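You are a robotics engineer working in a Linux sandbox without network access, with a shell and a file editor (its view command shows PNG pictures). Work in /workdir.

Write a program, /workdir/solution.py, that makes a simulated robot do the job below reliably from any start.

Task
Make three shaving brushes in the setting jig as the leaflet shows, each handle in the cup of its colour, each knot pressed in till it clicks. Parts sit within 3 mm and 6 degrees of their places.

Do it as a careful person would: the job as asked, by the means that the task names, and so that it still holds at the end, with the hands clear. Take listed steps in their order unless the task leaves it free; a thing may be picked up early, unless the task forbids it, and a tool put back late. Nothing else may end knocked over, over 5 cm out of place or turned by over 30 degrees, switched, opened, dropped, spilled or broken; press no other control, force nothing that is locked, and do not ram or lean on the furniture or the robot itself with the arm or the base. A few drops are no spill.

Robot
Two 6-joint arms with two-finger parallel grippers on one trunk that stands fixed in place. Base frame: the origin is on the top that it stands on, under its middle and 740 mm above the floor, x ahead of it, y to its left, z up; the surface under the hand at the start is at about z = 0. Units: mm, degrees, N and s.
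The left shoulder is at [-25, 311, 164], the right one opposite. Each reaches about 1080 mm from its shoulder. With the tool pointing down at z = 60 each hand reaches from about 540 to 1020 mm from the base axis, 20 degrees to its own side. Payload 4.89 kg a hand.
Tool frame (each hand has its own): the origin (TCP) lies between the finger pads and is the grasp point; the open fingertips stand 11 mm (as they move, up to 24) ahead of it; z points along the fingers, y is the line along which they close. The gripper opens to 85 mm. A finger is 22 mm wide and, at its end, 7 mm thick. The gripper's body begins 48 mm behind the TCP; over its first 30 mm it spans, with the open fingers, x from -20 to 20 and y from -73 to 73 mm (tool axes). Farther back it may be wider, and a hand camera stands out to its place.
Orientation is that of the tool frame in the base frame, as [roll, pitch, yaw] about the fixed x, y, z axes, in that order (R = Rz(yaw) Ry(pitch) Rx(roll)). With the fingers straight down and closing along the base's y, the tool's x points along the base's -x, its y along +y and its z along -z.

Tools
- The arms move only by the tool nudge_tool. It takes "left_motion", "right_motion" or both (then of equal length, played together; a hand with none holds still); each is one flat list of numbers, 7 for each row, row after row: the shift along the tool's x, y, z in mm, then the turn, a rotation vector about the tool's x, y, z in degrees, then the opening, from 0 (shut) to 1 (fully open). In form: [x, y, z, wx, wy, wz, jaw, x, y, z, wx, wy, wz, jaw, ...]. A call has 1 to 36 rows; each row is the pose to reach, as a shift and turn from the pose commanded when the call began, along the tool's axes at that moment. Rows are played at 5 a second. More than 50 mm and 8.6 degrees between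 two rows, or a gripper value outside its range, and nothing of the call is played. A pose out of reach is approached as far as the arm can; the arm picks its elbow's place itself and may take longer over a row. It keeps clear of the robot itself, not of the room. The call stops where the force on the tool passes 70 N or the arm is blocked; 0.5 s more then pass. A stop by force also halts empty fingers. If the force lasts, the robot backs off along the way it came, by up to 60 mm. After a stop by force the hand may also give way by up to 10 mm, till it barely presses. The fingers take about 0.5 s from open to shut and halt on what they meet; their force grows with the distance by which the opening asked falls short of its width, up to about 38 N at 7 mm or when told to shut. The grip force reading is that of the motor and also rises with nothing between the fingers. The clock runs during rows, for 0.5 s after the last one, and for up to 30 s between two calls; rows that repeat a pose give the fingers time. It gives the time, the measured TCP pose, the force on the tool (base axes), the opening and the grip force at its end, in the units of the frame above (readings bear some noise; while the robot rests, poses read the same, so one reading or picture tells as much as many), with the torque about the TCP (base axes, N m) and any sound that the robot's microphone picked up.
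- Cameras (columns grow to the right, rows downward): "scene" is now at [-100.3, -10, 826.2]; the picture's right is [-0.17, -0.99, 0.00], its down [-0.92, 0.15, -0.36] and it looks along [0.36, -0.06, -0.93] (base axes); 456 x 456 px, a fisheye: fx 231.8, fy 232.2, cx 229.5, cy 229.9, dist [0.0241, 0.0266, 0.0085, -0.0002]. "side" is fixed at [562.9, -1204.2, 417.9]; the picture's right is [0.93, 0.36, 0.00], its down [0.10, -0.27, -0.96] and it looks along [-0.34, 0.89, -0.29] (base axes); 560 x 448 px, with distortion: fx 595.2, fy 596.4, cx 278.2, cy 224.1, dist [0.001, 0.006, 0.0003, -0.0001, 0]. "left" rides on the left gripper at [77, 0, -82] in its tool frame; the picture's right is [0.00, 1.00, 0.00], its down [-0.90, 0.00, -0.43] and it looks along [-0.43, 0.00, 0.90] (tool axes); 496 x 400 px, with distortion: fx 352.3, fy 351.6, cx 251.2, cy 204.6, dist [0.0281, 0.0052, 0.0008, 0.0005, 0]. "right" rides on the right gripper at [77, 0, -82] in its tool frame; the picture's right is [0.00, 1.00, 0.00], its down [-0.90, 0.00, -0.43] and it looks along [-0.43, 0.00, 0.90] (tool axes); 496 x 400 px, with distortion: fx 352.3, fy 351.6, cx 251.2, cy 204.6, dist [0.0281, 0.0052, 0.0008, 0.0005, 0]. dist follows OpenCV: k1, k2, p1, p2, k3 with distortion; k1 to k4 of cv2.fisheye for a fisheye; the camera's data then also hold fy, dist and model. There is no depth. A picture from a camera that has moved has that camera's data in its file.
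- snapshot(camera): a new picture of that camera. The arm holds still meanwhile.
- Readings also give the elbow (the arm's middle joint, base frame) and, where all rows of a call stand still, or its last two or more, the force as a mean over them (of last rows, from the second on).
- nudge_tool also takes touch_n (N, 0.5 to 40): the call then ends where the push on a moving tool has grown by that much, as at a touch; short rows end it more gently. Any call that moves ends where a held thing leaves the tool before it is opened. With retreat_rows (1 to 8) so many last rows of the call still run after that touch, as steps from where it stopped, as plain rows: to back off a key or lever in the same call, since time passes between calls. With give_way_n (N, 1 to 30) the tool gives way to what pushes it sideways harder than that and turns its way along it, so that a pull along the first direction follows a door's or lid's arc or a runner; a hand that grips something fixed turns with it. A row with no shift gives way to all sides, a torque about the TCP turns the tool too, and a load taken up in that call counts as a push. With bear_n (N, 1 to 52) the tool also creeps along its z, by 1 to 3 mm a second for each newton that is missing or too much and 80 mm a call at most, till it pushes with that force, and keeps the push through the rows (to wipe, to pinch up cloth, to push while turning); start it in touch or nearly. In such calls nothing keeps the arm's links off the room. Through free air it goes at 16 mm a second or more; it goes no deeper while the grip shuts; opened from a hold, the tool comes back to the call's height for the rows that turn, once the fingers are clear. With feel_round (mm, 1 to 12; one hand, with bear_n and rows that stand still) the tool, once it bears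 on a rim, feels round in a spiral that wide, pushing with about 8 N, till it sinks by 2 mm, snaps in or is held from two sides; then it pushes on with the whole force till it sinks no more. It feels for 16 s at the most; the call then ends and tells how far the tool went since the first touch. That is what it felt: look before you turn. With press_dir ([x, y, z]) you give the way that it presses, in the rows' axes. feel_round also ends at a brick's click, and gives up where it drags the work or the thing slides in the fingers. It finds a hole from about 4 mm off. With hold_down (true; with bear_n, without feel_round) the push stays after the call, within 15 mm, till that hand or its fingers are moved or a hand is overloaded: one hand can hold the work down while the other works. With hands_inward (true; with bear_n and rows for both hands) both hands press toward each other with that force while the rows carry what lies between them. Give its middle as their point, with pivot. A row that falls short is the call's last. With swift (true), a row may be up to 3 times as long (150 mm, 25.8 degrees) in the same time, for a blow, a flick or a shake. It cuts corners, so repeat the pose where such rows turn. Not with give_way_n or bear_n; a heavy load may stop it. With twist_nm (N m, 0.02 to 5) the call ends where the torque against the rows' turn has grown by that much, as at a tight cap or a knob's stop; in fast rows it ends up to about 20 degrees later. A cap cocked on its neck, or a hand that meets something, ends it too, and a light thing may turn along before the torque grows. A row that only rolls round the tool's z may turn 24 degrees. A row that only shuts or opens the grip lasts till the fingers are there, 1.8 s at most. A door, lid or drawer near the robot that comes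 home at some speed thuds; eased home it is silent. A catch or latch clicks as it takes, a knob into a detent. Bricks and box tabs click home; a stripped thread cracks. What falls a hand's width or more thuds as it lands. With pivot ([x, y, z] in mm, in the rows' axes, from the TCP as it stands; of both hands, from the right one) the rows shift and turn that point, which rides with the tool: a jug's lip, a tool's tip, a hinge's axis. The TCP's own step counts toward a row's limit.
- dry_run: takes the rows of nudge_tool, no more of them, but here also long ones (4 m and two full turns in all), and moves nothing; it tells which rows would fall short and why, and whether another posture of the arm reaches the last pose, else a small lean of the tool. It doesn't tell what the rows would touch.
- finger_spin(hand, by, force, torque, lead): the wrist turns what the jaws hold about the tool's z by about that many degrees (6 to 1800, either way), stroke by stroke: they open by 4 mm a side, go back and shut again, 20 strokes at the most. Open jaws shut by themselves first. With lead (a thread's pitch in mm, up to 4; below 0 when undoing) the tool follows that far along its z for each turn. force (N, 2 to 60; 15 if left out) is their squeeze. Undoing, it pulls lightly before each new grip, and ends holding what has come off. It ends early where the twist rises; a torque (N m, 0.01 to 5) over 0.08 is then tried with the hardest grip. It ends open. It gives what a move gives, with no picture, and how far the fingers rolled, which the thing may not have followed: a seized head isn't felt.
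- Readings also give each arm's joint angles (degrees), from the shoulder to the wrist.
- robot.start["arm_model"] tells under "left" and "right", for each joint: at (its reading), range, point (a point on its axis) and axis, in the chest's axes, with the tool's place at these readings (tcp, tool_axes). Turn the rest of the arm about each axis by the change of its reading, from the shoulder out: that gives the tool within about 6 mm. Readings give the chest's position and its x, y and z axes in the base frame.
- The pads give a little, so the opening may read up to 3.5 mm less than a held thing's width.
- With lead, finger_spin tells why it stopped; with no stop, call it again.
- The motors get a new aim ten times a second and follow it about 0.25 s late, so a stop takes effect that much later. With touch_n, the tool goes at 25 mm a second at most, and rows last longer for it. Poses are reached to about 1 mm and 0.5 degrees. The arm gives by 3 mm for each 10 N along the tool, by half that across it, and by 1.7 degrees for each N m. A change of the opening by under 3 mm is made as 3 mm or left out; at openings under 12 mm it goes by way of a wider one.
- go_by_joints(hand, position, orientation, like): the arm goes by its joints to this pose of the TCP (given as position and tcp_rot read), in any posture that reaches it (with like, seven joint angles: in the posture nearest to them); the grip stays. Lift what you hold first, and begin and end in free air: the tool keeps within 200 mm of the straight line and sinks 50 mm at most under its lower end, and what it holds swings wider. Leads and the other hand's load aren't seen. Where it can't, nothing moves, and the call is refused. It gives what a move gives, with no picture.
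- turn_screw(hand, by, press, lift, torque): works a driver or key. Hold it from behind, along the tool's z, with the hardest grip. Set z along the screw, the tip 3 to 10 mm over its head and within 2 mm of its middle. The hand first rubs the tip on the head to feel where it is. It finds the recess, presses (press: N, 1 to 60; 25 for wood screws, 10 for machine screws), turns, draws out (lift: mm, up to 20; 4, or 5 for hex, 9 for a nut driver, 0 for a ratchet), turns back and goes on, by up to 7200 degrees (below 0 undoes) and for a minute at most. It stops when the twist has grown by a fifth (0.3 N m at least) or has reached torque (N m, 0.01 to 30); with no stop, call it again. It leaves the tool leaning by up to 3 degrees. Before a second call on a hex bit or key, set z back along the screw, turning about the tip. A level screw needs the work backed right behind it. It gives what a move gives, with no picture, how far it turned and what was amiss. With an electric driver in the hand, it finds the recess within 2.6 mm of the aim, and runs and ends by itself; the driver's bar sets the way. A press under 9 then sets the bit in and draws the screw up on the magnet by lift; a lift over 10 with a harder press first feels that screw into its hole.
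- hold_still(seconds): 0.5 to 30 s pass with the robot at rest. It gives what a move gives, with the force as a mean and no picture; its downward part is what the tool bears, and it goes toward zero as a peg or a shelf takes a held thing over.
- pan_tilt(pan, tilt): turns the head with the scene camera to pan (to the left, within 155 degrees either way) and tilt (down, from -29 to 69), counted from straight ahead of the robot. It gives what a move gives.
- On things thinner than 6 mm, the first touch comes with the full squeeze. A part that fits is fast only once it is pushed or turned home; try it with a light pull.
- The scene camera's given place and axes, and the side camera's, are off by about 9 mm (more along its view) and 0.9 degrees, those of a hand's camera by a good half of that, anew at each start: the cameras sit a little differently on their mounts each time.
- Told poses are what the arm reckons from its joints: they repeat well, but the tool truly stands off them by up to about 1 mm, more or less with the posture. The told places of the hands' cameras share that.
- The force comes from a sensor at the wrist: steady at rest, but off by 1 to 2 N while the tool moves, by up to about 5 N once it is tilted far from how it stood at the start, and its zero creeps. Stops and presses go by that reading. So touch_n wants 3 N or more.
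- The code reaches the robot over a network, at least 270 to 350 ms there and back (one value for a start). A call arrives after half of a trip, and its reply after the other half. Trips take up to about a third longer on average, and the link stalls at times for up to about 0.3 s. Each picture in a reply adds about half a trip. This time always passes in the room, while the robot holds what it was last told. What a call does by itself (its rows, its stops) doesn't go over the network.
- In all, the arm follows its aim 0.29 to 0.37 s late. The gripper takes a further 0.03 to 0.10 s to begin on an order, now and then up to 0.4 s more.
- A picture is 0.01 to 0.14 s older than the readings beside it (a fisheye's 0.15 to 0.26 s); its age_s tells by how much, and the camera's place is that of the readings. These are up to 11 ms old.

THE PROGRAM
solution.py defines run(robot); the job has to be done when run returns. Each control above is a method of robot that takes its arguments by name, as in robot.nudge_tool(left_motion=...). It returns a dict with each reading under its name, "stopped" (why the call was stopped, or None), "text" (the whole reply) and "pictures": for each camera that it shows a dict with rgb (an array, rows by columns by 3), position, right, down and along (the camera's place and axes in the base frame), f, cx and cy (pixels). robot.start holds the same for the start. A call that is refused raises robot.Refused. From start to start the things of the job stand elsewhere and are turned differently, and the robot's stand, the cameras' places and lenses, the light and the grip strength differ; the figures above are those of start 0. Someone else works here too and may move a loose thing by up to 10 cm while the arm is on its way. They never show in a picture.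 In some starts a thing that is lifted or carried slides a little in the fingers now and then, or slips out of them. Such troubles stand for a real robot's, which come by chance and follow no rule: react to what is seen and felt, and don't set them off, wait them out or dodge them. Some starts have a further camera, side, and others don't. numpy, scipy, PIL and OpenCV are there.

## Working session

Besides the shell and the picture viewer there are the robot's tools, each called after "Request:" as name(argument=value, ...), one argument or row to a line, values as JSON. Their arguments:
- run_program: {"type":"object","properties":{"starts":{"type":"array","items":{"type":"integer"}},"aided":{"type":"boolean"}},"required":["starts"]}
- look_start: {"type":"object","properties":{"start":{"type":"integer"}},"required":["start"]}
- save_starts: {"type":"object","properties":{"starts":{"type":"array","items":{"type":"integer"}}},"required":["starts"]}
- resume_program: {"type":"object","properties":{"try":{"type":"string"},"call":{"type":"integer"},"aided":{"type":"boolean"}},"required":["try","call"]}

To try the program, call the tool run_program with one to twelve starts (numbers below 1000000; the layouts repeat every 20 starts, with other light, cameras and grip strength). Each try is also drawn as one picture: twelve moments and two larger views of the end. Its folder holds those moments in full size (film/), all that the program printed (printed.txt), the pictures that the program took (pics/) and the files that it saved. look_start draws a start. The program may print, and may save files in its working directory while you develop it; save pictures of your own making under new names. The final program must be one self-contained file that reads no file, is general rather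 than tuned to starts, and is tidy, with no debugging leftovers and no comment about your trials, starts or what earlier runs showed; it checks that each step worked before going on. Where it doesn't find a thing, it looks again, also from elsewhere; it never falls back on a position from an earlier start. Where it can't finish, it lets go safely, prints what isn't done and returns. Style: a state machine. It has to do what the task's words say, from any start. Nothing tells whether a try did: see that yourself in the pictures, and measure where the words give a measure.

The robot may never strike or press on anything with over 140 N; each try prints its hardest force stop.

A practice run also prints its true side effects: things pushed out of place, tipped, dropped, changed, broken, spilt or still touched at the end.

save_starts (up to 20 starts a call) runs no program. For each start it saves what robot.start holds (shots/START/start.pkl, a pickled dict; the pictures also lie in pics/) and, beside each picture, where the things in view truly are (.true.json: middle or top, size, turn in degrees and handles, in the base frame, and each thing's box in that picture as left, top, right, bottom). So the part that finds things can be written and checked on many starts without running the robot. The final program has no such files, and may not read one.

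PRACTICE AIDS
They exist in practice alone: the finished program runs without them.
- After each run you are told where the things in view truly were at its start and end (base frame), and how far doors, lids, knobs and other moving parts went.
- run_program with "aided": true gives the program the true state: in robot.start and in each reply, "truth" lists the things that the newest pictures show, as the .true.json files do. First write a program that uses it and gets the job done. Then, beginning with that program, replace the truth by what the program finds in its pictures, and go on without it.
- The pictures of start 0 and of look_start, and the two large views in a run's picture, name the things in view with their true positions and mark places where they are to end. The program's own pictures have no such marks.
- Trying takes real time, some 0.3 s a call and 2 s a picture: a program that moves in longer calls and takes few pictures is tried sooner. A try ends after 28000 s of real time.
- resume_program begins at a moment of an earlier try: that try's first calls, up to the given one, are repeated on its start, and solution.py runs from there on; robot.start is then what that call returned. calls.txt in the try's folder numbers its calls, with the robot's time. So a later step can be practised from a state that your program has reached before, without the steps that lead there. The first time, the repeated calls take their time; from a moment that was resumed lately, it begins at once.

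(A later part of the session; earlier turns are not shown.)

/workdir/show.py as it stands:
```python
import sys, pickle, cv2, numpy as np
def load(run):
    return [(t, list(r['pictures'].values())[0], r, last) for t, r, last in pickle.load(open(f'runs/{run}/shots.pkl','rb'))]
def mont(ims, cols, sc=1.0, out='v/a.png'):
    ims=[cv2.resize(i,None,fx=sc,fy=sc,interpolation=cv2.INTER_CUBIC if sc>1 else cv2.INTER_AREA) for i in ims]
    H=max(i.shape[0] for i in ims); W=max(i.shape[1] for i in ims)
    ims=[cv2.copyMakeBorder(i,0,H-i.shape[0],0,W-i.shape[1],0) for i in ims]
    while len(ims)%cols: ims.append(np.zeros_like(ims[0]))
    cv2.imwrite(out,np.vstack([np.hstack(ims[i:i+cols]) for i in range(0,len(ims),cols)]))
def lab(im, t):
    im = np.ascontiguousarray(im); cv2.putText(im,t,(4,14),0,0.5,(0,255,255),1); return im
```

View /workdir/v/a.png

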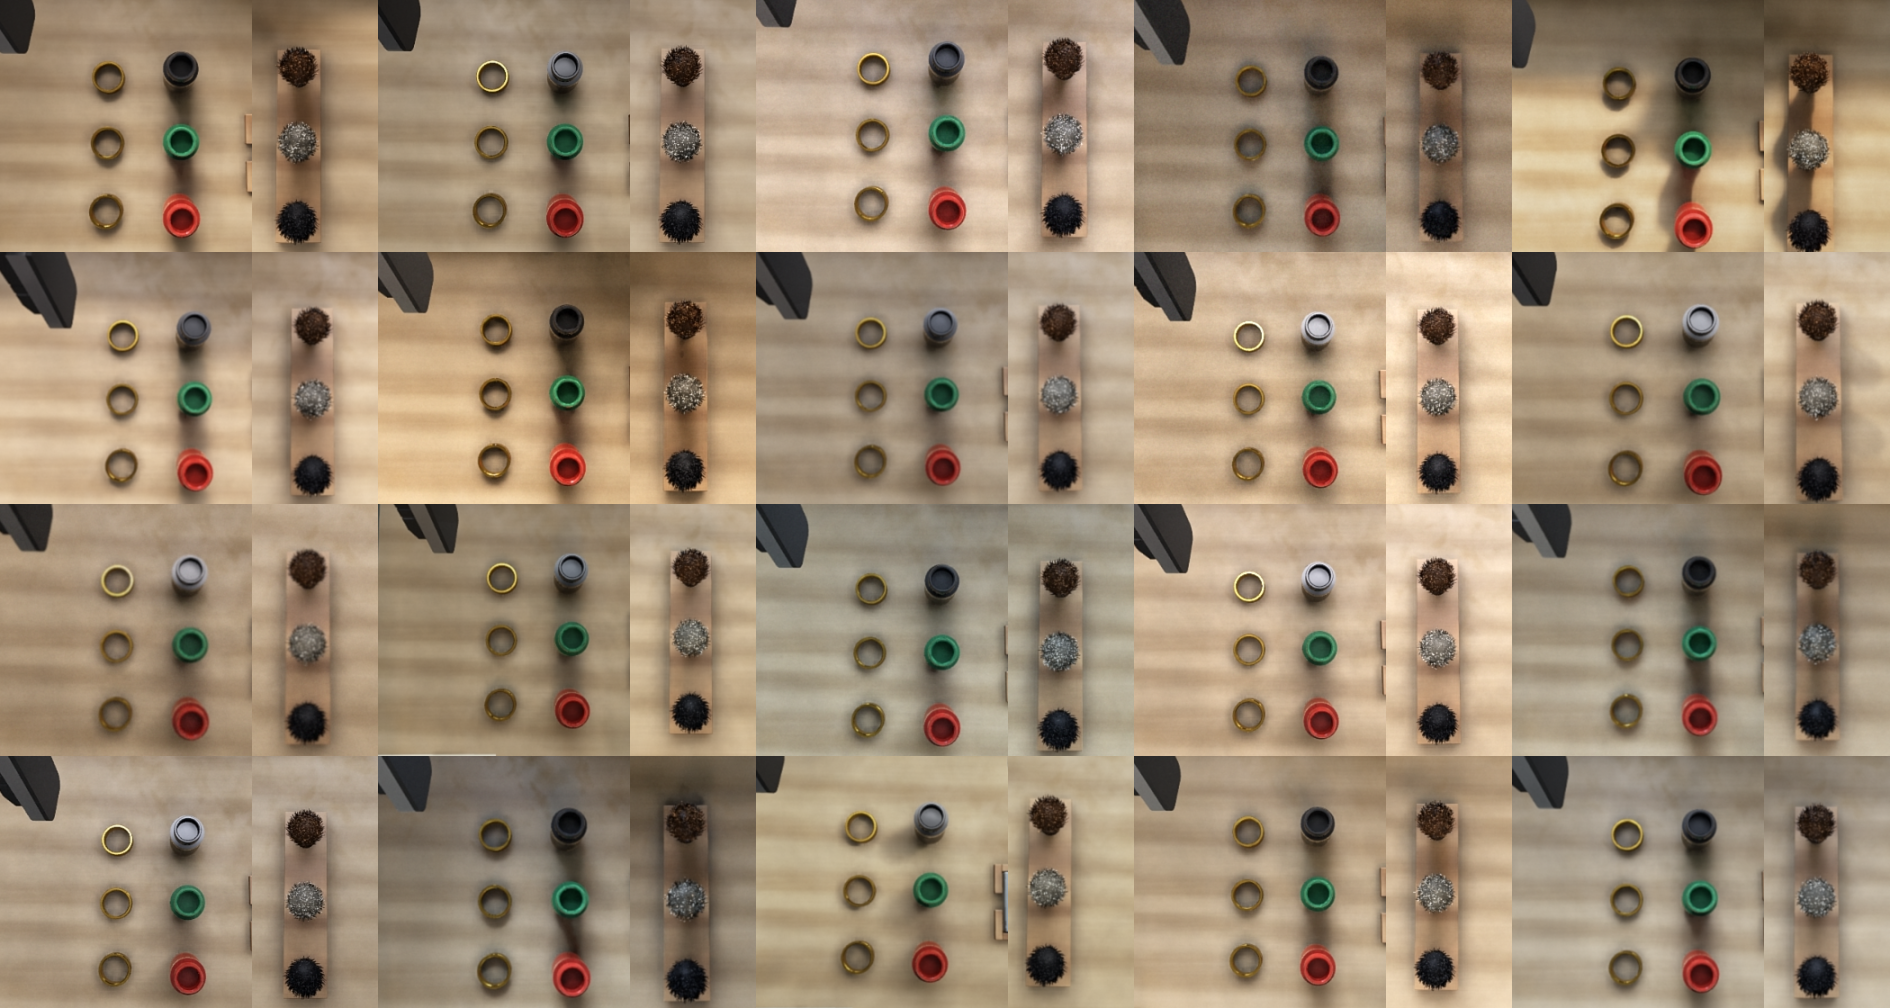

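```bash
cd /workdir && ls && ls dev runs && cat dev/vis0.py && cat dev/data.py && cat dev/cal0.py
```

```text
dev
e1.py
e2.py
e3.py
e4.py
e5.py
geo.py
lib.py
mk.sh
mont.py
pics
runs
shots
show.py
solution.py
start0
summ.py
t1.py
v
dev:
cal.pkl
cal0.py
data.py
t2.py
t3.py
t4.py
vis0.py

runs:
002_start0
003_start1
004_start0
005_start1
005_start2
005_start3
005_start4
005_start5
005_start6
005_start7
005_start8
006_start0
007_start10
007_start11
007_start12
007_start13
007_start14
007_start15
007_start16
007_start17
007_start18
007_start19
007_start20
007_start9
import numpy as np, cv2
from scipy.spatial.transform import Rotation
from scipy.optimize import least_squares
UP = np.array([0.0, 0.0, 1.0])
def unit(v): return v / np.maximum(np.linalg.norm(v, axis=-1, keepdims=True), 1e-9)
def across(axis):
    a = unit(np.cross([0.0, 1.0, 0.0] if abs(axis[1]) < 0.9 else [1.0, 0.0, 0.0], axis))
    return a, np.cross(axis, a)
class View:
    def __init__(self, pic, mount=np.zeros(6)):
        self.pic = pic; self.rgb = pic['rgb']
        self.told = np.array(pic['position'], float), np.column_stack([pic['right'], pic['down'], pic['along']])
        self.set_mount(mount); self._t = {}
    def set_mount(self, m):
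        p, A = self.told
        self.eye = p + A @ m[:3]; self.axes = A @ Rotation.from_rotvec(m[3:], degrees=True).as_matrix()
    def project(self, P):
        c = (P - self.eye) @ self.axes
        z = np.maximum(c[..., 2], 1.0); x, y = c[..., 0]/z, c[..., 1]/z
        k1, k2, p1, p2, k3 = self.pic['dist']; r2 = np.minimum(x*x+y*y, 4.0); g = 1+r2*(k1+r2*(k2+r2*k3))
        return np.stack([self.pic['f']*(x*g+2*p1*x*y+p2*(r2+2*x*x))+self.pic['cx'], self.pic['fy']*(y*g+p1*(r2+2*y*y)+2*p2*x*y)+self.pic['cy']], -1)
    def tensor(self, blur):
        if blur not in self._t:
            im = cv2.GaussianBlur(np.sqrt(self.rgb.astype(np.float32) / 255), (0, 0), blur)
            im = im + 1.5*(im - im.mean(2, keepdims=True))
            gx, gy = cv2.Sobel(im, -1, 1, 0)/8, cv2.Sobel(im, -1, 0, 1)/8
            self._t[blur] = np.dstack([(gx*gx).sum(2), (gx*gy).sum(2), (gy*gy).sum(2)])
        return self._t[blur]
def sample(im, uv):
    m = np.asarray(uv, np.float32); sh = m.shape[:-1]; m = m.reshape(-1, sh[-1], 2) if m.ndim > 2 else m[None]
    return cv2.remap(im, m, None, cv2.INTER_LINEAR, borderMode=cv2.BORDER_CONSTANT).reshape(*sh, *im.shape[2:])
class Shape:
    def __init__(self, outer, inner, rims):
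        self.outer, self.inner, self.rims = np.array(outer, float), np.array(inner, float), rims
    def inside(self, r, h, m=0.35):
        return (h > m) & (h < self.outer[-1, 1]-m) & (r < np.interp(h, self.outer[:, 1], self.outer[:, 0])-m) & (r > np.interp(h, self.inner[:, 1], self.inner[:, 0], left=-1)+m)
    def hides(self, foot, axis, P, eye):
        d = unit(eye - P)[:, None]; Q = P[:, None] + d*np.r_[np.arange(0.8, 8, 0.8), np.arange(8, 90, 1.5)][:, None] - foot
        h = Q @ axis
        return self.inside(np.sqrt(np.maximum((Q*Q).sum(-1) - h*h, 0)), h).any(1)
    def outline(self, foot, axis, eye, step=2.0):
        a, b = across(axis); P, T = [], []
        for r, h in self.rims:
            t = np.linspace(0, 2*np.pi, int(2*np.pi*r/step), endpoint=False)[:, None]
            P.append(foot + h*axis + r*(np.cos(t)*a+np.sin(t)*b)); T.append(np.cos(t)*b-np.sin(t)*a)
        e = eye - foot; eh = e @ axis; er = e - eh*axis; D = np.linalg.norm(er); u = er/max(D, 1e-6); v = np.cross(axis, u)
        for (r0, h0), (r1, h1) in zip(self.outer, self.outer[1:]):
            n = int(round(np.hypot(r1-r0, h1-h0)/step))
            if h1 - h0 < 1.5 or not n: continue
            k = ((np.arange(n)+.5)/n)[:, None]; r, h = r0+k*(r1-r0), h0+k*(h1-h0); s = (r1-r0)/(h1-h0)
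            c = (r + s*(eh-h))/max(D, 1e-6)
            if np.abs(c).max() >= 1: continue
            for side in (-1, 1):
                rad = c*u + side*np.sqrt(1-c*c)*v
                P.append(foot + h*axis + r*rad); T.append(unit(axis + s*rad))
        P, T = np.vstack(P), np.vstack(T); k = ~self.hides(foot, axis, P, eye)
        return P[k], T[k]
def normals(view, P, T):
    uv = view.project(P); t = unit(view.project(P + 0.2*T) - uv)
    return uv, np.stack([-t[:, 1], t[:, 0]], -1)
def strength(view, uv, n, offs, blur):
    J = sample(view.tensor(blur), uv[:, None] + offs[:, None]*n[:, None])
    nx, ny = n[:, :1], n[:, 1:]
    along = J[..., 0]*nx*nx + 2*J[..., 1]*nx*ny + J[..., 2]*ny*ny
    return np.sqrt(np.maximum(2*along - J[..., 0] - J[..., 2], 0))
def offsets(view, uv, n, reach, blur=0.8):
    offs = np.arange(-reach-1, reach+1.01, 0.5)
    E = strength(view, uv, n, offs, blur)
    peak = np.zeros_like(E); peak[:, 1:-1] = E[:, 1:-1]*(E[:, 1:-1] >= E[:, :-2])*(E[:, 1:-1] > E[:, 2:])
    k = np.clip((peak*np.exp(-0.5*(offs/reach*1.2)**2)).argmax(1), 1, len(offs)-2); i = np.arange(len(k))
    l, m, r = E[i, k-1], E[i, k], E[i, k+1]
    d = offs[k] + 0.25*np.clip((l-r)/np.minimum(l-2*m+r, -1e-9), -1, 1)
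    w = peak[i, k]**2/(peak[i, k]**2 + 0.03**2)
    return d, w
def fit(view, shape, foot, axis=UP, dof=np.eye(3)[:2], reaches=(8, 6, 4, 3, 2, 2), blur=0.8):
    foot = np.array(foot, float)
    for reach in reaches:
        P, T = shape.outline(foot, axis, view.eye); uv, n = normals(view, P, T)
        d, w = offsets(view, uv, n, reach, blur)
        J = np.stack([((view.project(P + 0.1*m) - uv)*n).sum(1)*10 for m in dof], 1)
        x = np.zeros(len(dof))
        for _ in range(4):
            W = w/(1 + ((d - J @ x)/(reach/3))**2)
            x = np.linalg.solve(J.T @ (J*W[:, None]) + 1e-3*np.eye(len(dof)), J.T @ (W*d))
        foot = foot + x @ dof
    return foot, W.mean()
CUP = Shape([(24, 0), (24, 12)], [(18, 0), (18, 10.5), (19.5, 12)], [(24, 0), (24, 12), (18, 0), (18, 10.5)])
def orient(view, blur=1.0, eps=0.03):
    key = ('o', blur)
    if key not in view._t:
        J = view.tensor(blur); tr = J[..., 0] + J[..., 2] + eps**2
        view._t[key] = cv2.copyMakeBorder(np.dstack([(J[..., 0]-J[..., 2])/tr, 2*J[..., 1]/tr]), 200, 200, 200, 200, 0)
    return view._t[key]
def scan(view, shape, foot, axis, R):
    P, T = shape.outline(foot, axis, view.eye, 3); uv, n = normals(view, P, T); O = orient(view)
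    S = np.zeros((2*R+1, 2*R+1), np.float32)
    for (u, v), (nx, ny) in zip(np.round(uv).astype(int)+200, n):
        S += O[v-R:v+R+1, u-R:u+R+1] @ np.float32([nx*nx-ny*ny, 2*nx*ny])
    j, i = np.unravel_index(S.argmax(), S.shape)
    depth = (foot - view.eye) @ view.axes[:, 2]
    return foot + view.axes @ [i-R, j-R, 0]*depth/view.pic['f'], S.max()/len(P)
CUP = Shape([(23.4, 0), (23.4, 12)], [(18, 0), (18, 10.5), (19.5, 12)], [(23.4, 0), (23.4, 12), (18, 0), (18, 10.5)])
import sys, glob, pickle, numpy as np, cv2
sys.path.insert(0, '/workdir')
from show import mont, lab
RUNS = [r.split('/')[-1] for r in sorted(glob.glob('/workdir/runs/005_*') + glob.glob('/workdir/runs/007_*'))]
def load(run):
    out = []
    for t, r, last in pickle.load(open(f'/workdir/runs/{run}/shots.pkl', 'rb')):
        T = r.get('truth'); T = T['things'] if isinstance(T, dict) else T
        out.append((t, list(r['pictures'].values())[0], T, last))
    return out
def crop(view, uv, centre=None, half=50, sc=4, col=(0,255,255)):
    c = uv.mean(0) if centre is None else centre
    M = np.array([[sc, 0, sc*(half-c[0])], [0, sc, sc*(half-c[1])]], float)
    im = cv2.warpAffine(view.rgb, M, (int(2*half*sc),)*2, flags=cv2.INTER_CUBIC)[:, :, ::-1].copy()
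    for q in uv @ M[:, :2].T + M[:, 2]: cv2.circle(im, (int(q[0]*4), int(q[1]*4)), 5, col, -1, cv2.LINE_AA, 2)
    return im
OUT = '/workdir/v/a.png'
from vis0 import *; from data import *
CUPS = np.array([[310,-300,21],[310,-380,21],[310,-460,21.]])
res = {}
for run in RUNS:
    V = [View(p) for t, p, T, l in load(run) if t == 'cal']
    m = np.zeros(6); C = CUPS.copy()
    for it in range(2):
        obs = []
        for v in V:
            v.set_mount(m)
            for i, c in enumerate(C):
                if it == 0:
                    c, sc = max((scan(v, CUP, v.eye + (c - v.eye)*k, UP, 25) for k in (0.95, 1, 1.05)), key=lambda r: r[1])
                f, q = fit(v, CUP, c, dof=np.eye(3), reaches=(3,2,2)); obs.append((v, i, v.project(f + [0,0,10]), q, np.linalg.norm(f-v.eye)/np.linalg.norm(c-v.eye)))
        def r(x):
            for v in V: v.set_mount(x[:6])
            return np.r_[np.concatenate([v.project(np.r_[x[6+2*i:8+2*i], x[12]+10]) - uv for v, i, uv, q, _ in obs]), x[:3]/20, x[3:6]/2]
        s = least_squares(r, np.r_[m, C[:, :2].ravel(), C[0, 2]], loss='soft_l1')
        m = s.x[:6]; C = np.c_[s.x[6:12].reshape(3, 2), [s.x[12]]*3]
    res[run] = (m, C)
    print(run, np.round(m, 1), np.round((C-CUPS)[:, :2].ravel(), 1), round(C[0, 2], 2), 'rms', np.round(np.sqrt((s.fun[:-6]**2).mean()), 2), 'q', np.round(min(o[3] for o in obs), 2), np.round(np.mean([o[4] for o in obs]), 3))
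pickle.dump(res, open('cal.pkl', 'wb'))
```

```bash
cd /workdir && cat mk.sh; cat dev/lib.py 2>/dev/null || cat lib.py; cat dev/e4.py 2>/dev/null || cat e4.py; cat dev/geo.py
```

```text
#!/bin/bash
cat lib.py $1 > solution.py
import numpy as np, cv2, pickle, time
from scipy.spatial.transform import Rotation as Rot
LOG = []
DOWN = np.diag([-1.0, 1.0, -1.0])
def Rz(a): return Rot.from_euler('z', a, degrees=True).as_matrix()
def Ry(a): return Rot.from_euler('y', a, degrees=True).as_matrix()
def Rx(a): return Rot.from_euler('x', a, degrees=True).as_matrix()
def brief(r, h):
    return f"t={r['time_s']} p={r[h+'_position']} r={r[h+'_tcp_rot']} F={r[h+'_ft_force']} T={r[h+'_ft_torque']} gap={r[h+'_finger_gap']} gf={r[h+'_grip_force']} stop={r['stopped']}"
class Arm:
    def __init__(s, robot, h):
        s.robot, s.h = robot, h
        s.sync(robot.start); s.jaw = min(1.0, robot.start[h+'_finger_gap']/85.0)
    def sync(s, r):
        s.last = r
        s.p = np.array(r[s.h+'_position'], float)
        s.R = Rot.from_euler('xyz', r[s.h+'_tcp_rot'], degrees=True).as_matrix()
    def rows(s, p, R=None, jaw=None, step=45, hold=0):
        R = s.R if R is None else R
        jaw = s.jaw if jaw is None else jaw
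        d = s.R.T @ (np.array(p, float) - s.p)
        w = Rot.from_matrix(s.R.T @ R).as_rotvec(degrees=True)
        n = int(max(1, np.ceil(np.linalg.norm(d)/step), np.ceil(np.linalg.norm(w)/8)))
        rows = [[*(d*k/n), *(w*k/n), jaw] for k in range(1, n+1)]
        rows += [rows[-1]]*hold
        return [float(x) for r in rows for x in r], R, jaw
    def dry(s, p, R=None):
        m, _, _ = s.rows(p, R)
        return s.robot.dry_run(**{s.h+'_motion': m})
    def go(s, p, R=None, jaw=None, step=45, hold=0, **kw):
        m, R, jaw = s.rows(p, R, jaw, step, hold)
        r = s.robot.nudge_tool(**{s.h+'_motion': m}, **kw)
        s.jaw = jaw; s.last = r
        if r['stopped'] or kw: s.sync(r)
        else: s.p, s.R = np.array(p, float), R
        LOG.append(f"go {np.round(p,1)} {brief(r, s.h)[:260]} {[l for l in r['text'].split(chr(10)) if l.startswith('heard')]}")
        return r
def run(robot):
    try:
        job(robot)
    finally:
        open('log.txt', 'w').write('\n'.join(LOG))
        pickle.dump(SHOTS, open('shots.pkl', 'wb'))
SHOTS = []
def job(robot):
    R = Arm(robot, 'right'); L = Arm(robot, 'left')
    def snap(tag, cam='right'):
        r = robot.snapshot(camera=cam); SHOTS.append((tag, r, R.last))
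        T = r['truth']['things'] if isinstance(r['truth'], dict) else r['truth']
        LOG.append(f"SNAP {tag} " + str([(t['name'], t['centre'], t.get('tilt')) for t in T if 'board' not in t['name'] and 'leaf' not in t['name'] and 'shirt' not in t['name']]))
        return T
    def fine(p):
        p = np.array(p, float)
        for k in range(2):
            e = p - np.array(R.last['right_position'])
            if np.linalg.norm(e[:2]) < 0.5: break
            R.go(R.p + e*[0.7,0.7,0], hold=1)
    def near(T, name, xy):
        T = [t for t in T if t['name'] == name]
        T.sort(key=lambda t: np.hypot(t['centre'][0]-xy[0], t['centre'][1]-xy[1]))
        return T[0] if T else None
    def view(pt, dist, yaw, pitch, roll=0):
        Rt = Rz(yaw) @ Rx(roll) @ Ry(pitch) @ DOWN
        R.go(np.array(pt) - Rt @ (np.array([77, 0, -82]) + dist*np.array([-0.43, 0, 0.903])), Rt, jaw=1, hold=1)
    L.go([420, 200, 330], DOWN)
    R.go([R.p[0], R.p[1], 330], DOWN)
    R.go([400, -600, 300], DOWN)
    for y in (-600, -380, -160):
        view((345, y, 9), 350, 0, 20); T = snap('survey')
    R.go([400, -380, 300], DOWN); snap('scene', 'scene')
    R.go([430, -380, 210], Ry(-30) @ DOWN); snap('leaf')
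    for d, yaw, pitch, roll in [(250, 0, 0, 0), (250, 70, 0, 0), (250, 0, 25, 0), (250, -70, 0, 0), (190, 0, 10, 0), (250, 0, 10, 25), (250, 0, 10, -25)]:
        view((310, -380, 33), d, yaw, pitch, roll); snap('cal')
    R.go([340, -380, 180], DOWN)
    cups = {'black': (310, -300), 'red': (310, -380), 'green': (310, -460)}
    def pick(name, xy, zg, zl, zc):
        R.go([R.p[0], R.p[1], max(zc, R.p[2])]); R.go([*xy, max(zc, R.p[2])], DOWN, jaw=0.75)
        for k in range(4):
            R.go([*xy, zl], DOWN, hold=1)
            t = near(snap('pre '+name), name, xy)
            if t is None: 
                R.go([xy[0]-20, xy[1], 250]); t = near(snap('search '+name), name, xy)
                print('search', name, t and t['centre'])
            moved = np.hypot(t['centre'][0]-xy[0], t['centre'][1]-xy[1])
            if moved > 2: print('MOVED', name, xy, t['centre'], t['tilt'], R.last['time_s'])
            xy = t['centre'][:2]
            if moved < 2: break
        R.go([*xy, zg], hold=1, touch_n=6, step=5); fine([*xy, zg])
        t = near(snap('at '+name), name, xy)
        if t is None or np.hypot(t['centre'][0]-xy[0], t['centre'][1]-xy[1]) > 2: print('LATE MOVE', name, t)
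        R.go(R.p, jaw=0, hold=2)
        r = R.go([*xy, zc])
        if r['stopped']: print('STOP', name, r['stopped'])
        return xy
    def inhand(tag, name, dz):
        p = np.array(R.last['right_position'])
        t = near(snap(tag+' '+name), name, p)
        off = np.round(np.array(t['centre']) - p - [0, 0, dz], 1) if t else None
        if t is None or np.abs(off).max() > 2 or t['tilt'] > 1 or R.last['right_finger_gap'] < 30:
            print('SLIP', tag, name, off, t and t['tilt'], R.last['right_finger_gap'], R.last['time_s'])
        return t, off
    def do(name, xy, c, zg, zl, zc, zmid, zover, zin, press=False):
        pick(name, xy, zg, zl, zc)
        t, off = inhand('lift', name, zmid-zg)
        if R.last['right_finger_gap'] < 20: R.go(R.p, jaw=1); snap('lost'); R.go(R.p+[-20,0,100]); snap('lost'); return
        cx, cy = cups[c]
        r = R.go([cx+50, cy, zc], hold=1)
        if r['stopped']: print('STOP', name, r['stopped'])
        t, off = inhand('standoff', name, zmid-zg)
        if R.last['right_finger_gap'] < 20: R.go(R.p, jaw=1); snap('lost'); R.go(R.p+[-20,0,100]); snap('lost'); return
        R.go([cx, cy, zc]); R.go([cx, cy, zover+5], hold=1); fine([cx, cy, zover+5])
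        t, off = inhand('over', name, zmid-zg)
        if R.last['right_finger_gap'] < 20: R.go(R.p, jaw=1); snap('lost'); R.go(R.p+[-20,0,100]); snap('lost'); return
        k = 2.5 if press else 1.0
        if np.abs(off[:2]).max() > 1.2: R.go(R.p - [off[0]*k, off[1]*k, 0], hold=1)
        R.go([R.p[0], R.p[1], zin-6], touch_n=5, step=4)
        z = R.p[2]; heard = None
        if press and z - zin < 6:
            for k in range(6):
                r = R.go(R.p - [0, 0, 2.5], hold=2)
                if 'heard' in r['text']: heard = (r['right_ft_force'][2], r['right_position'][2], [l for l in r['text'].split('\n') if l.startswith('heard')]); break
            R.go([R.p[0], R.p[1], r['right_position'][2]])
        R.go(R.p, jaw=0.65, hold=1); R.go([cx, cy, zin+70]); t = near(snap('done '+name), name, (cx, cy))
        LOG.append(f'RESULT {name} {z - zin:.1f} {heard} {t and (t["centre"], t["tilt"])}')
        if t is None or t['tilt'] > 1 or abs(t['centre'][2] - (zmid + zin - zg)) > 2.5 or (press and not heard): print(LOG[-1])
    for c, xy in [('green', (320, -180)), ('red', (250, -180)), ('black', (390, -180))]:
        do(c+' handle', xy, c, 52, 120, 140, 37, 82, 64)
    for c, xy in [('green', (250, -105)), ('red', (320, -105)), ('black', (390, -105))]:
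        do('brass collar', xy, c, 33, 95, 125, 14, 106, 88)
    for c, k, xy in [('black', 'white', (320, -595)), ('red', 'brown', (390, -595)), ('green', 'black', (250, -595))]:
        do(k+' bristle knot', xy, c, 68, 130, 160 if c == 'black' else 205, 42, 141, 125.7, True)
    R.go([340, -380, 260], jaw=1); snap('final')cat: dev/geo.py: No such file or directory
```

```bash
cd /workdir; cat geo.py show.py; cat dev/t4.py; python -c "
import pickle
s=pickle.load(open('shots/0/start.pkl','rb'))
print(s.keys())
for k,p in s['pictures'].items():
    print(k,{a:(b if a!='rgb' else b.shape) for a,b in p.items()})
print(s['text'][:1500])
"; ls runs/007_start13 runs/007_start13/pics | head -40
```

```text
import pickle, numpy as np, cv2
def project(pic, P):
    d = np.asarray(P, float) - pic['position']
    z = d @ pic['along']; x = d @ pic['right'] / z; y = d @ pic['down'] / z
    k1,k2,p1,p2,k3 = pic['dist']; r2 = x*x+y*y; g = 1+k1*r2+k2*r2*r2+k3*r2**3
    xd = x*g+2*p1*x*y+p2*(r2+2*x*x); yd = y*g+p1*(r2+2*y*y)+2*p2*x*y
    return np.stack([pic['f']*xd+pic['cx'], pic['fy']*yd+pic['cy']], -1)
def rect(pic, o, a, b, ra, rb, s=8, grid=5):
    A = np.arange(ra[0], ra[1], 1/s); B = np.arange(rb[1], rb[0], -1/s)
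    P = np.array(o,float) + A[None,:,None]*np.array(a,float) + B[:,None,None]*np.array(b,float)
    uv = project(pic, P).astype(np.float32)
    im = cv2.remap(pic['rgb'], uv[...,0], uv[...,1], cv2.INTER_CUBIC)[:,:,::-1].copy()
    ov = im.copy()
    for t in range(int(np.ceil(ra[0]/grid))*grid, int(ra[1]), grid):
        x = int((t-ra[0])*s); cv2.line(ov,(x,0),(x,im.shape[0]),(255,255,0),1)
    for t in range(int(np.ceil(rb[0]/grid))*grid, int(rb[1]), grid):
        y = int((rb[1]-t)*s); cv2.line(ov,(0,y),(im.shape[1],y),(255,255,0),1)
    im = cv2.addWeighted(im,.75,ov,.25,0)
    for t in range(int(np.ceil(ra[0]/10))*10, int(ra[1]), 10): cv2.putText(im,str(t),(int((t-ra[0])*s)-8,12),0,.4,(0,255,255),1)
    for t in range(int(np.ceil(rb[0]/10))*10, int(rb[1]), 10): cv2.putText(im,str(t),(0,int((rb[1]-t)*s)+4),0,.4,(0,255,255),1)
    return im
if __name__=='__main__':
    S = {t: list(r['pictures'].values())[0] for t, r in pickle.load(open('runs/003_start1/shots.pkl','rb'))}
    a = [rect(S['h2'],[320,-180,0],[1,0,0],[0,0,1],(-30,30),(-5,85)), rect(S['c1'],[320,-180,0],[1,0,0],[0,0,1],(-30,30),(-5,85)),
         rect(S['k1'],[320,-595,0],[1,0,0],[0,0,1],(-30,30),(-5,85)), rect(S['j1'],[320,-595,0],[1,0,0],[0,0,1],(-30,30),(-5,85))]
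    b = [rect(S['h4'],[320,-180,64.5],[1,0,0],[0,1,0],(-30,30),(-30,30)), rect(S['c2'],[320,-105,19.5],[1,0,0],[0,1,0],(-30,30),(-30,30)),
         rect(S['j2'],[310,-380,33],[1,0,0],[0,1,0],(-30,30),(-30,30)), rect(S['j1'],[310,-380,0],[1,0,0],[0,0,1],(-30,30),(-5,55))]
    cv2.imwrite('v/a.png', np.vstack([np.hstack(a), np.hstack(b)]))
import sys, pickle, cv2, numpy as np
def load(run):
    return [(t, list(r['pictures'].values())[0], r, last) for t, r, last in pickle.load(open(f'runs/{run}/shots.pkl','rb'))]
def mont(ims, cols, sc=1.0, out='v/a.png'):
    ims=[cv2.resize(i,None,fx=sc,fy=sc,interpolation=cv2.INTER_CUBIC if sc>1 else cv2.INTER_AREA) for i in ims]
    H=max(i.shape[0] for i in ims); W=max(i.shape[1] for i in ims)
    ims=[cv2.copyMakeBorder(i,0,H-i.shape[0],0,W-i.shape[1],0) for i in ims]
    while len(ims)%cols: ims.append(np.zeros_like(ims[0]))
    cv2.imwrite(out,np.vstack([np.hstack(ims[i:i+cols]) for i in range(0,len(ims),cols)]))
def lab(im, t):
    im = np.ascontiguousarray(im); cv2.putText(im,t,(4,14),0,0.5,(0,255,255),1); return im
from vis0 import *; from data import *
res = pickle.load(open('cal.pkl','rb'))
HANDLE = [(17,0),(17,11),(14.8,24),(17,41),(17,44),(13.3,44.01),(13.3,55)]
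KNOT = [(10,12),(10,20),(18,54),(13,62),(5,65)]
def hull(v, prof, foot):
    m = np.zeros(v.rgb.shape[:2], np.uint8); t = np.linspace(0,6.283,24)
    C = [v.project(foot + np.c_[r*np.cos(t), r*np.sin(t), 0*t+h]) for r, h in prof]
    for a, b in zip(C, C[1:]): cv2.fillConvexPoly(m, cv2.convexHull(np.round(np.vstack([a,b])).astype(np.int32)), 1)
    return m
def feats(rgb):
    im = np.log(cv2.GaussianBlur(rgb.astype(np.float32), (0,0), 1.0) + 6)
    l = im.mean(2); a = im[...,0]-im[...,1]; b = im[...,1]-im[...,2]
    wood = (a > 0.05) & (a < 0.4) & (b > 0.1) & (b < 0.65) & (l > np.log(70))
    ref = [np.median(x[wood]) for x in (l, a, b)]
    g = np.log(rgb.astype(np.float32).mean(2) + 6); hp = np.abs(g - cv2.medianBlur(g, 5))
    tex = cv2.medianBlur(cv2.blur(hp, (3,3)), 5)
    return np.dstack([l-ref[0], a-ref[1], b-ref[2], tex/np.median(tex[wood]), tex]), ref, wood.mean()
acc = {}; ims = []
for run in RUNS:
    m, C = res[run]; o = (C - [[310,-300,21],[310,-380,21],[310,-460,21.]]).mean(0)*[1,1,0]
    S = [View(p, m) for t, p, T, l in load(run) if t == 'survey']
    F = [feats(v.rgb) for v in S]
    if run in RUNS[::3]: print(run, [np.round(np.r_[np.exp(f[1][0]), f[1][1:], f[2]],2) for f in F])
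    def add(name, i, mask, er=3):
        k = cv2.erode(mask, np.ones((er,er))) > 0; acc.setdefault(name, []).append(np.percentile(F[i][0][k], [15,50,85], axis=0))
    for n, x in (('red',250),('green',320),('black',390)): add(n+' handle', 2, hull(S[2], HANDLE, o+[x,-180,9]))
    for n, x in (('black',250),('white',320),('brown',390)): add(n+' knot', 0, hull(S[0], KNOT, o+[x,-595,9]), 5)
    for n, c in zip(('black','red','green'), C): add(n+' cup', 1, hull(S[1], [(23,12),(23,12)], c) - hull(S[1], [(19,12),(19,12)], c), 1)
    for x in (250,320): add('collar', 2, hull(S[2], [(17,0),(17,10)], o+[x,-105,9]) - (hull(S[2], [(14.6,10),(14.6,10)], o+[x,-105,9]) & hull(S[2], [(14.6,0),(14.6,0)], o+[x,-105,9])), 1)
    add('jig', 1, hull(S[1], [(12,0),(12,0)], o+[310,-340,21])); add('rack', 0, hull(S[0], [(8,0),(8,0)], o+[335,-590,21]) * 0 + hull(S[0], [(8,0),(8,0)], o+[357,-595,21]),1)
    add('wood', 2, hull(S[2], [(35,0),(35,0)], o+[230,-250,9]))
    ims.append(S[2].rgb[::-1,::-1,::-1][60:340,60:340]); ims.append(S[0].rgb[::-1,::-1,::-1][60:340,180:320])
np.set_printoptions(precision=2, suppress=True, linewidth=200)
for n, a in acc.items():
    a = np.array(a); print(f'{n:13s}', ' | '.join(f"{nm} {a[:,0,j].mean():.2f} [{a[:,1,j].min():.2f} {a[:,1,j].mean():.2f} {a[:,1,j].max():.2f}] {a[:,2,j].mean():.2f}" for j, nm in enumerate('labtT')))
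mont([np.hstack(ims[i:i+2]) for i in range(0,40,2)], 5, 0.9, OUT)
dict_keys(['stopped', 'text', 'time_s', 'left_position', 'left_tcp_rot', 'left_ft_force', 'left_ft_torque', 'left_finger_gap', 'left_grip_force', 'left_joint angles', 'left_elbow', 'right_position', 'right_tcp_rot', 'right_ft_force', 'right_ft_torque', 'right_finger_gap', 'right_grip_force', 'right_joint angles', 'right_elbow', 'chest position', 'chest axes', 'head pan, tilt', 'pictures', 'arm_model'])
scene {'position': array([-100.3,  -10. ,  826.2]), 'right': array([-0.1652, -0.9863,  0.    ]), 'down': array([-0.9192,  0.1539, -0.3624]), 'along': array([ 0.3574, -0.0598, -0.932 ]), 'f': 231.8, 'cx': 229.5, 'cy': 229.9, 'fy': 232.2, 'dist': array([ 0.0241,  0.0266,  0.0085, -0.0002]), 'model': 'fisheye', 'age_s': 0.23, 'rgb': (456, 456, 3)}
right {'position': array([ 241. , -791.7,  404.1]), 'right': array([ 5.0e-04,  1.0e+00, -1.2e-03]), 'down': array([9.026e-01, 1.000e-04, 4.305e-01]), 'along': array([ 0.4305, -0.0013, -0.9026]), 'f': 352.3, 'cx': 251.2, 'cy': 204.6, 'fy': 351.6, 'dist': array([0.0281, 0.0052, 0.0008, 0.0005, 0.    ]), 'model': 'radial', 'age_s': 0.04, 'rgb': (400, 496, 3)}
left {'position': array([393.9, -66.9, 341.2]), 'right': array([ 5.0e-04,  1.0e+00, -1.4e-03]), 'down': array([9.027e-01, 1.000e-04, 4.303e-01]), 'along': array([ 0.4303, -0.0015, -0.9027]), 'f': 352.3, 'cx': 251.2, 'cy': 204.6, 'fy': 351.6, 'dist': array([0.0281, 0.0052, 0.0008, 0.0005, 0.    ]), 'model': 'radial', 'age_s': 0.023, 'rgb': (400, 496, 3)}
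side {'position': array([  562.9, -1204.2,   417.9]), 'right': array([0.9348, 0.3552, 0.    ]), 'down': array([ 0.1032, -0.2715, -0.9569]), 'along': array([-0.3399,  0.8945, -0.2905]), 'f': 595.2, 'cx': 278.2, 'cy': 224.1, 'fy': 596.4, 'dist': array([ 0.001 ,  0.006 ,  0.0003, -0.0001,  0.    ]), 'model': 'radial', 'age_s': 0.026, 'rgb': (448, 560, 3)}
time_s: 0.0
left_position: [470.0, -67.4, 259.2]
left_tcp_rot: [180.0, 0.0, -180.0]
left_ft_force: [0.0, 0.0, 0.0]
left_ft_torque: [0.0, 0.0, 0.0]
left_finger_gap: 85.2
left_grip_force: 0.0
left_joint angles: [37.8, 18.7, 0.0, 80.9, 99.6, 90.0, 37.7]
left_elbow: [162.8, 330.9, 567.0]
right_position: [319.0, -791.9, 322.9]
right_tcp_rot: [-180.0, 0.0, 180.0]
right_ft_force: [0.0, 0.0, 0.0]
right_ft_torque: [0.0, 0.0, 0.0]
right_finger_gap: 85.2
right_grip_force: 0.0
right_joint angles: [-72.4, -7.9, 0.0, 100.9, 93.0, 90.0, -72.3]
right_elbow: [49.2, -362.0, 585.1]
chest position: [0.2, -0.1, 164.2]
chest axes: [[1.0, 0.0, 0.0], [0.0, 1.0, 0.0], [0.0, 0.0, 1.0]]
head pan, tilt: [-9.5, 68.8]
runs/007_start13:
calls.txt
film
film.png
log.txt
pics
printed.txt
shots.pkl
solution.py

runs/007_start13/pics:
000_left.json
000_left.png
000_right.json
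000_right.png
000_scene.json
000_scene.png
000_side.json
000_side.png
006_right.json
006_right.png
008_right.json
008_right.png
011_right.json
011_right.png
013_scene.json
013_scene.png
015_right.json
015_right.png
017_right.json
017_right.png
020_right.json
020_right.png
022_right.json
022_right.png
025_right.json
025_right.png
027_right.json
027_right.png
030_right.json
```

View /workdir/start0/pics/000_scene.png

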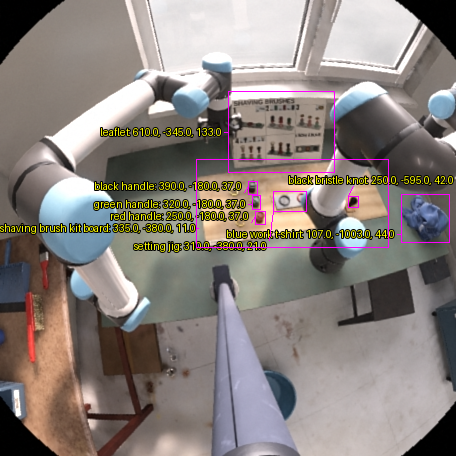

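```bash
cd /workdir/dev && cat > t5.py <<'E'
from vis0 import *; from data import *
res = pickle.load(open('cal.pkl','rb'))
S = load('007_start12')
print([t for t,_,_,_ in S][:30])
print(S[12][2])
ims=[]
for run in ['007_start12','007_start14']:
    S = load(run)
    for t,p,T,l in S:
        if t.startswith(('over','standoff')) and ('knot' in t) or t in ('over black handle',) :
            ims.append(lab(p['rgb'][::-1,::-1,::-1][60:360,100:400].copy(), t))
mont(ims[:14], 5, 1.15, OUT)
E
python t5.py
```

```text
['survey', 'survey', 'survey', 'scene', 'leaf', 'cal', 'cal', 'cal', 'cal', 'cal', 'cal', 'cal', 'pre green handle', 'at green handle', 'lift green handle', 'standoff green handle', 'over green handle', 'done green handle', 'pre red handle', 'at red handle', 'lift red handle', 'standoff red handle', 'over red handle', 'done red handle', 'pre black handle', 'at black handle', 'lift black handle', 'standoff black handle', 'over black handle', 'done black handle']
[{'name': 'black handle', 'centre': [390.0, -180.0, 37.0], 'size': [34.0, 34.0, 55.0], 'yaw': -90.0, 'tilt': 0, 'foot_top_z': [9.0, 64.0]}, {'name': 'brass collar', 'centre': [250.0, -105.0, 14.0], 'size': [34.0, 34.0, 10.0], 'yaw': -90.0, 'tilt': 0, 'foot_top_z': [9.0, 20.0]}, {'name': 'red handle', 'centre': [250.0, -180.0, 37.0], 'size': [34.0, 34.0, 55.0], 'yaw': -90.0, 'tilt': 0, 'foot_top_z': [9.0, 64.0]}, {'name': 'brass collar', 'centre': [320.0, -105.0, 14.0], 'size': [34.0, 34.0, 10.0], 'yaw': -90.0, 'tilt': 0, 'foot_top_z': [9.0, 20.0]}, {'name': 'green handle', 'centre': [320.0, -180.0, 37.0], 'size': [34.0, 34.0, 55.0], 'yaw': -90.0, 'tilt': 0, 'foot_top_z': [9.0, 64.0]}, {'name': 'brass collar', 'centre': [390.0, -105.0, 14.0], 'size': [34.0, 34.0, 10.0], 'yaw': -90.0, 'tilt': 0, 'foot_top_z':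 [9.0, 20.0]}, {'name': 'white bristle knot', 'centre': [320.0, -595.0, 42.0], 'size': [36.0, 36.0, 66.0], 'yaw': -90.0, 'tilt': 0, 'foot_top_z': [9.0, 76.0]}, {'name': 'brown bristle knot', 'centre': [390.0, -595.0, 42.0], 'size': [36.0, 36.0, 66.0], 'yaw': -90.0, 'tilt': 0, 'foot_top_z': [9.0, 76.0]}, {'name': 'black bristle knot', 'centre': [250.0, -595.0, 42.0], 'size': [36.0, 36.0, 66.0], 'yaw': -90.0, 'tilt': 0, 'foot_top_z': [9.0, 76.0]}, {'name': 'setting jig', 'centre': [310.0, -380.0, 21.0], 'size': [240.0, 64.0, 24.0], 'yaw': -90.0, 'tilt': 0, 'foot_top_z': [9.0, 33.0]}, {'name': 'shaving brush kit board', 'centre': [335.0, -380.0, 11.0], 'size': [840.0, 320.0, 21.0], 'yaw': -90.0, 'tilt': 0, 'foot_top_z': [0.0, 21.0]}, {'name': 'leaflet', 'centre': [615.0, -395.0, 133.0], 'size': [420.0, 193.0, 265.0], 'yaw': -90.0, 'tilt': 0, 'foot_top_z': [0.0, 265.0]}]
```

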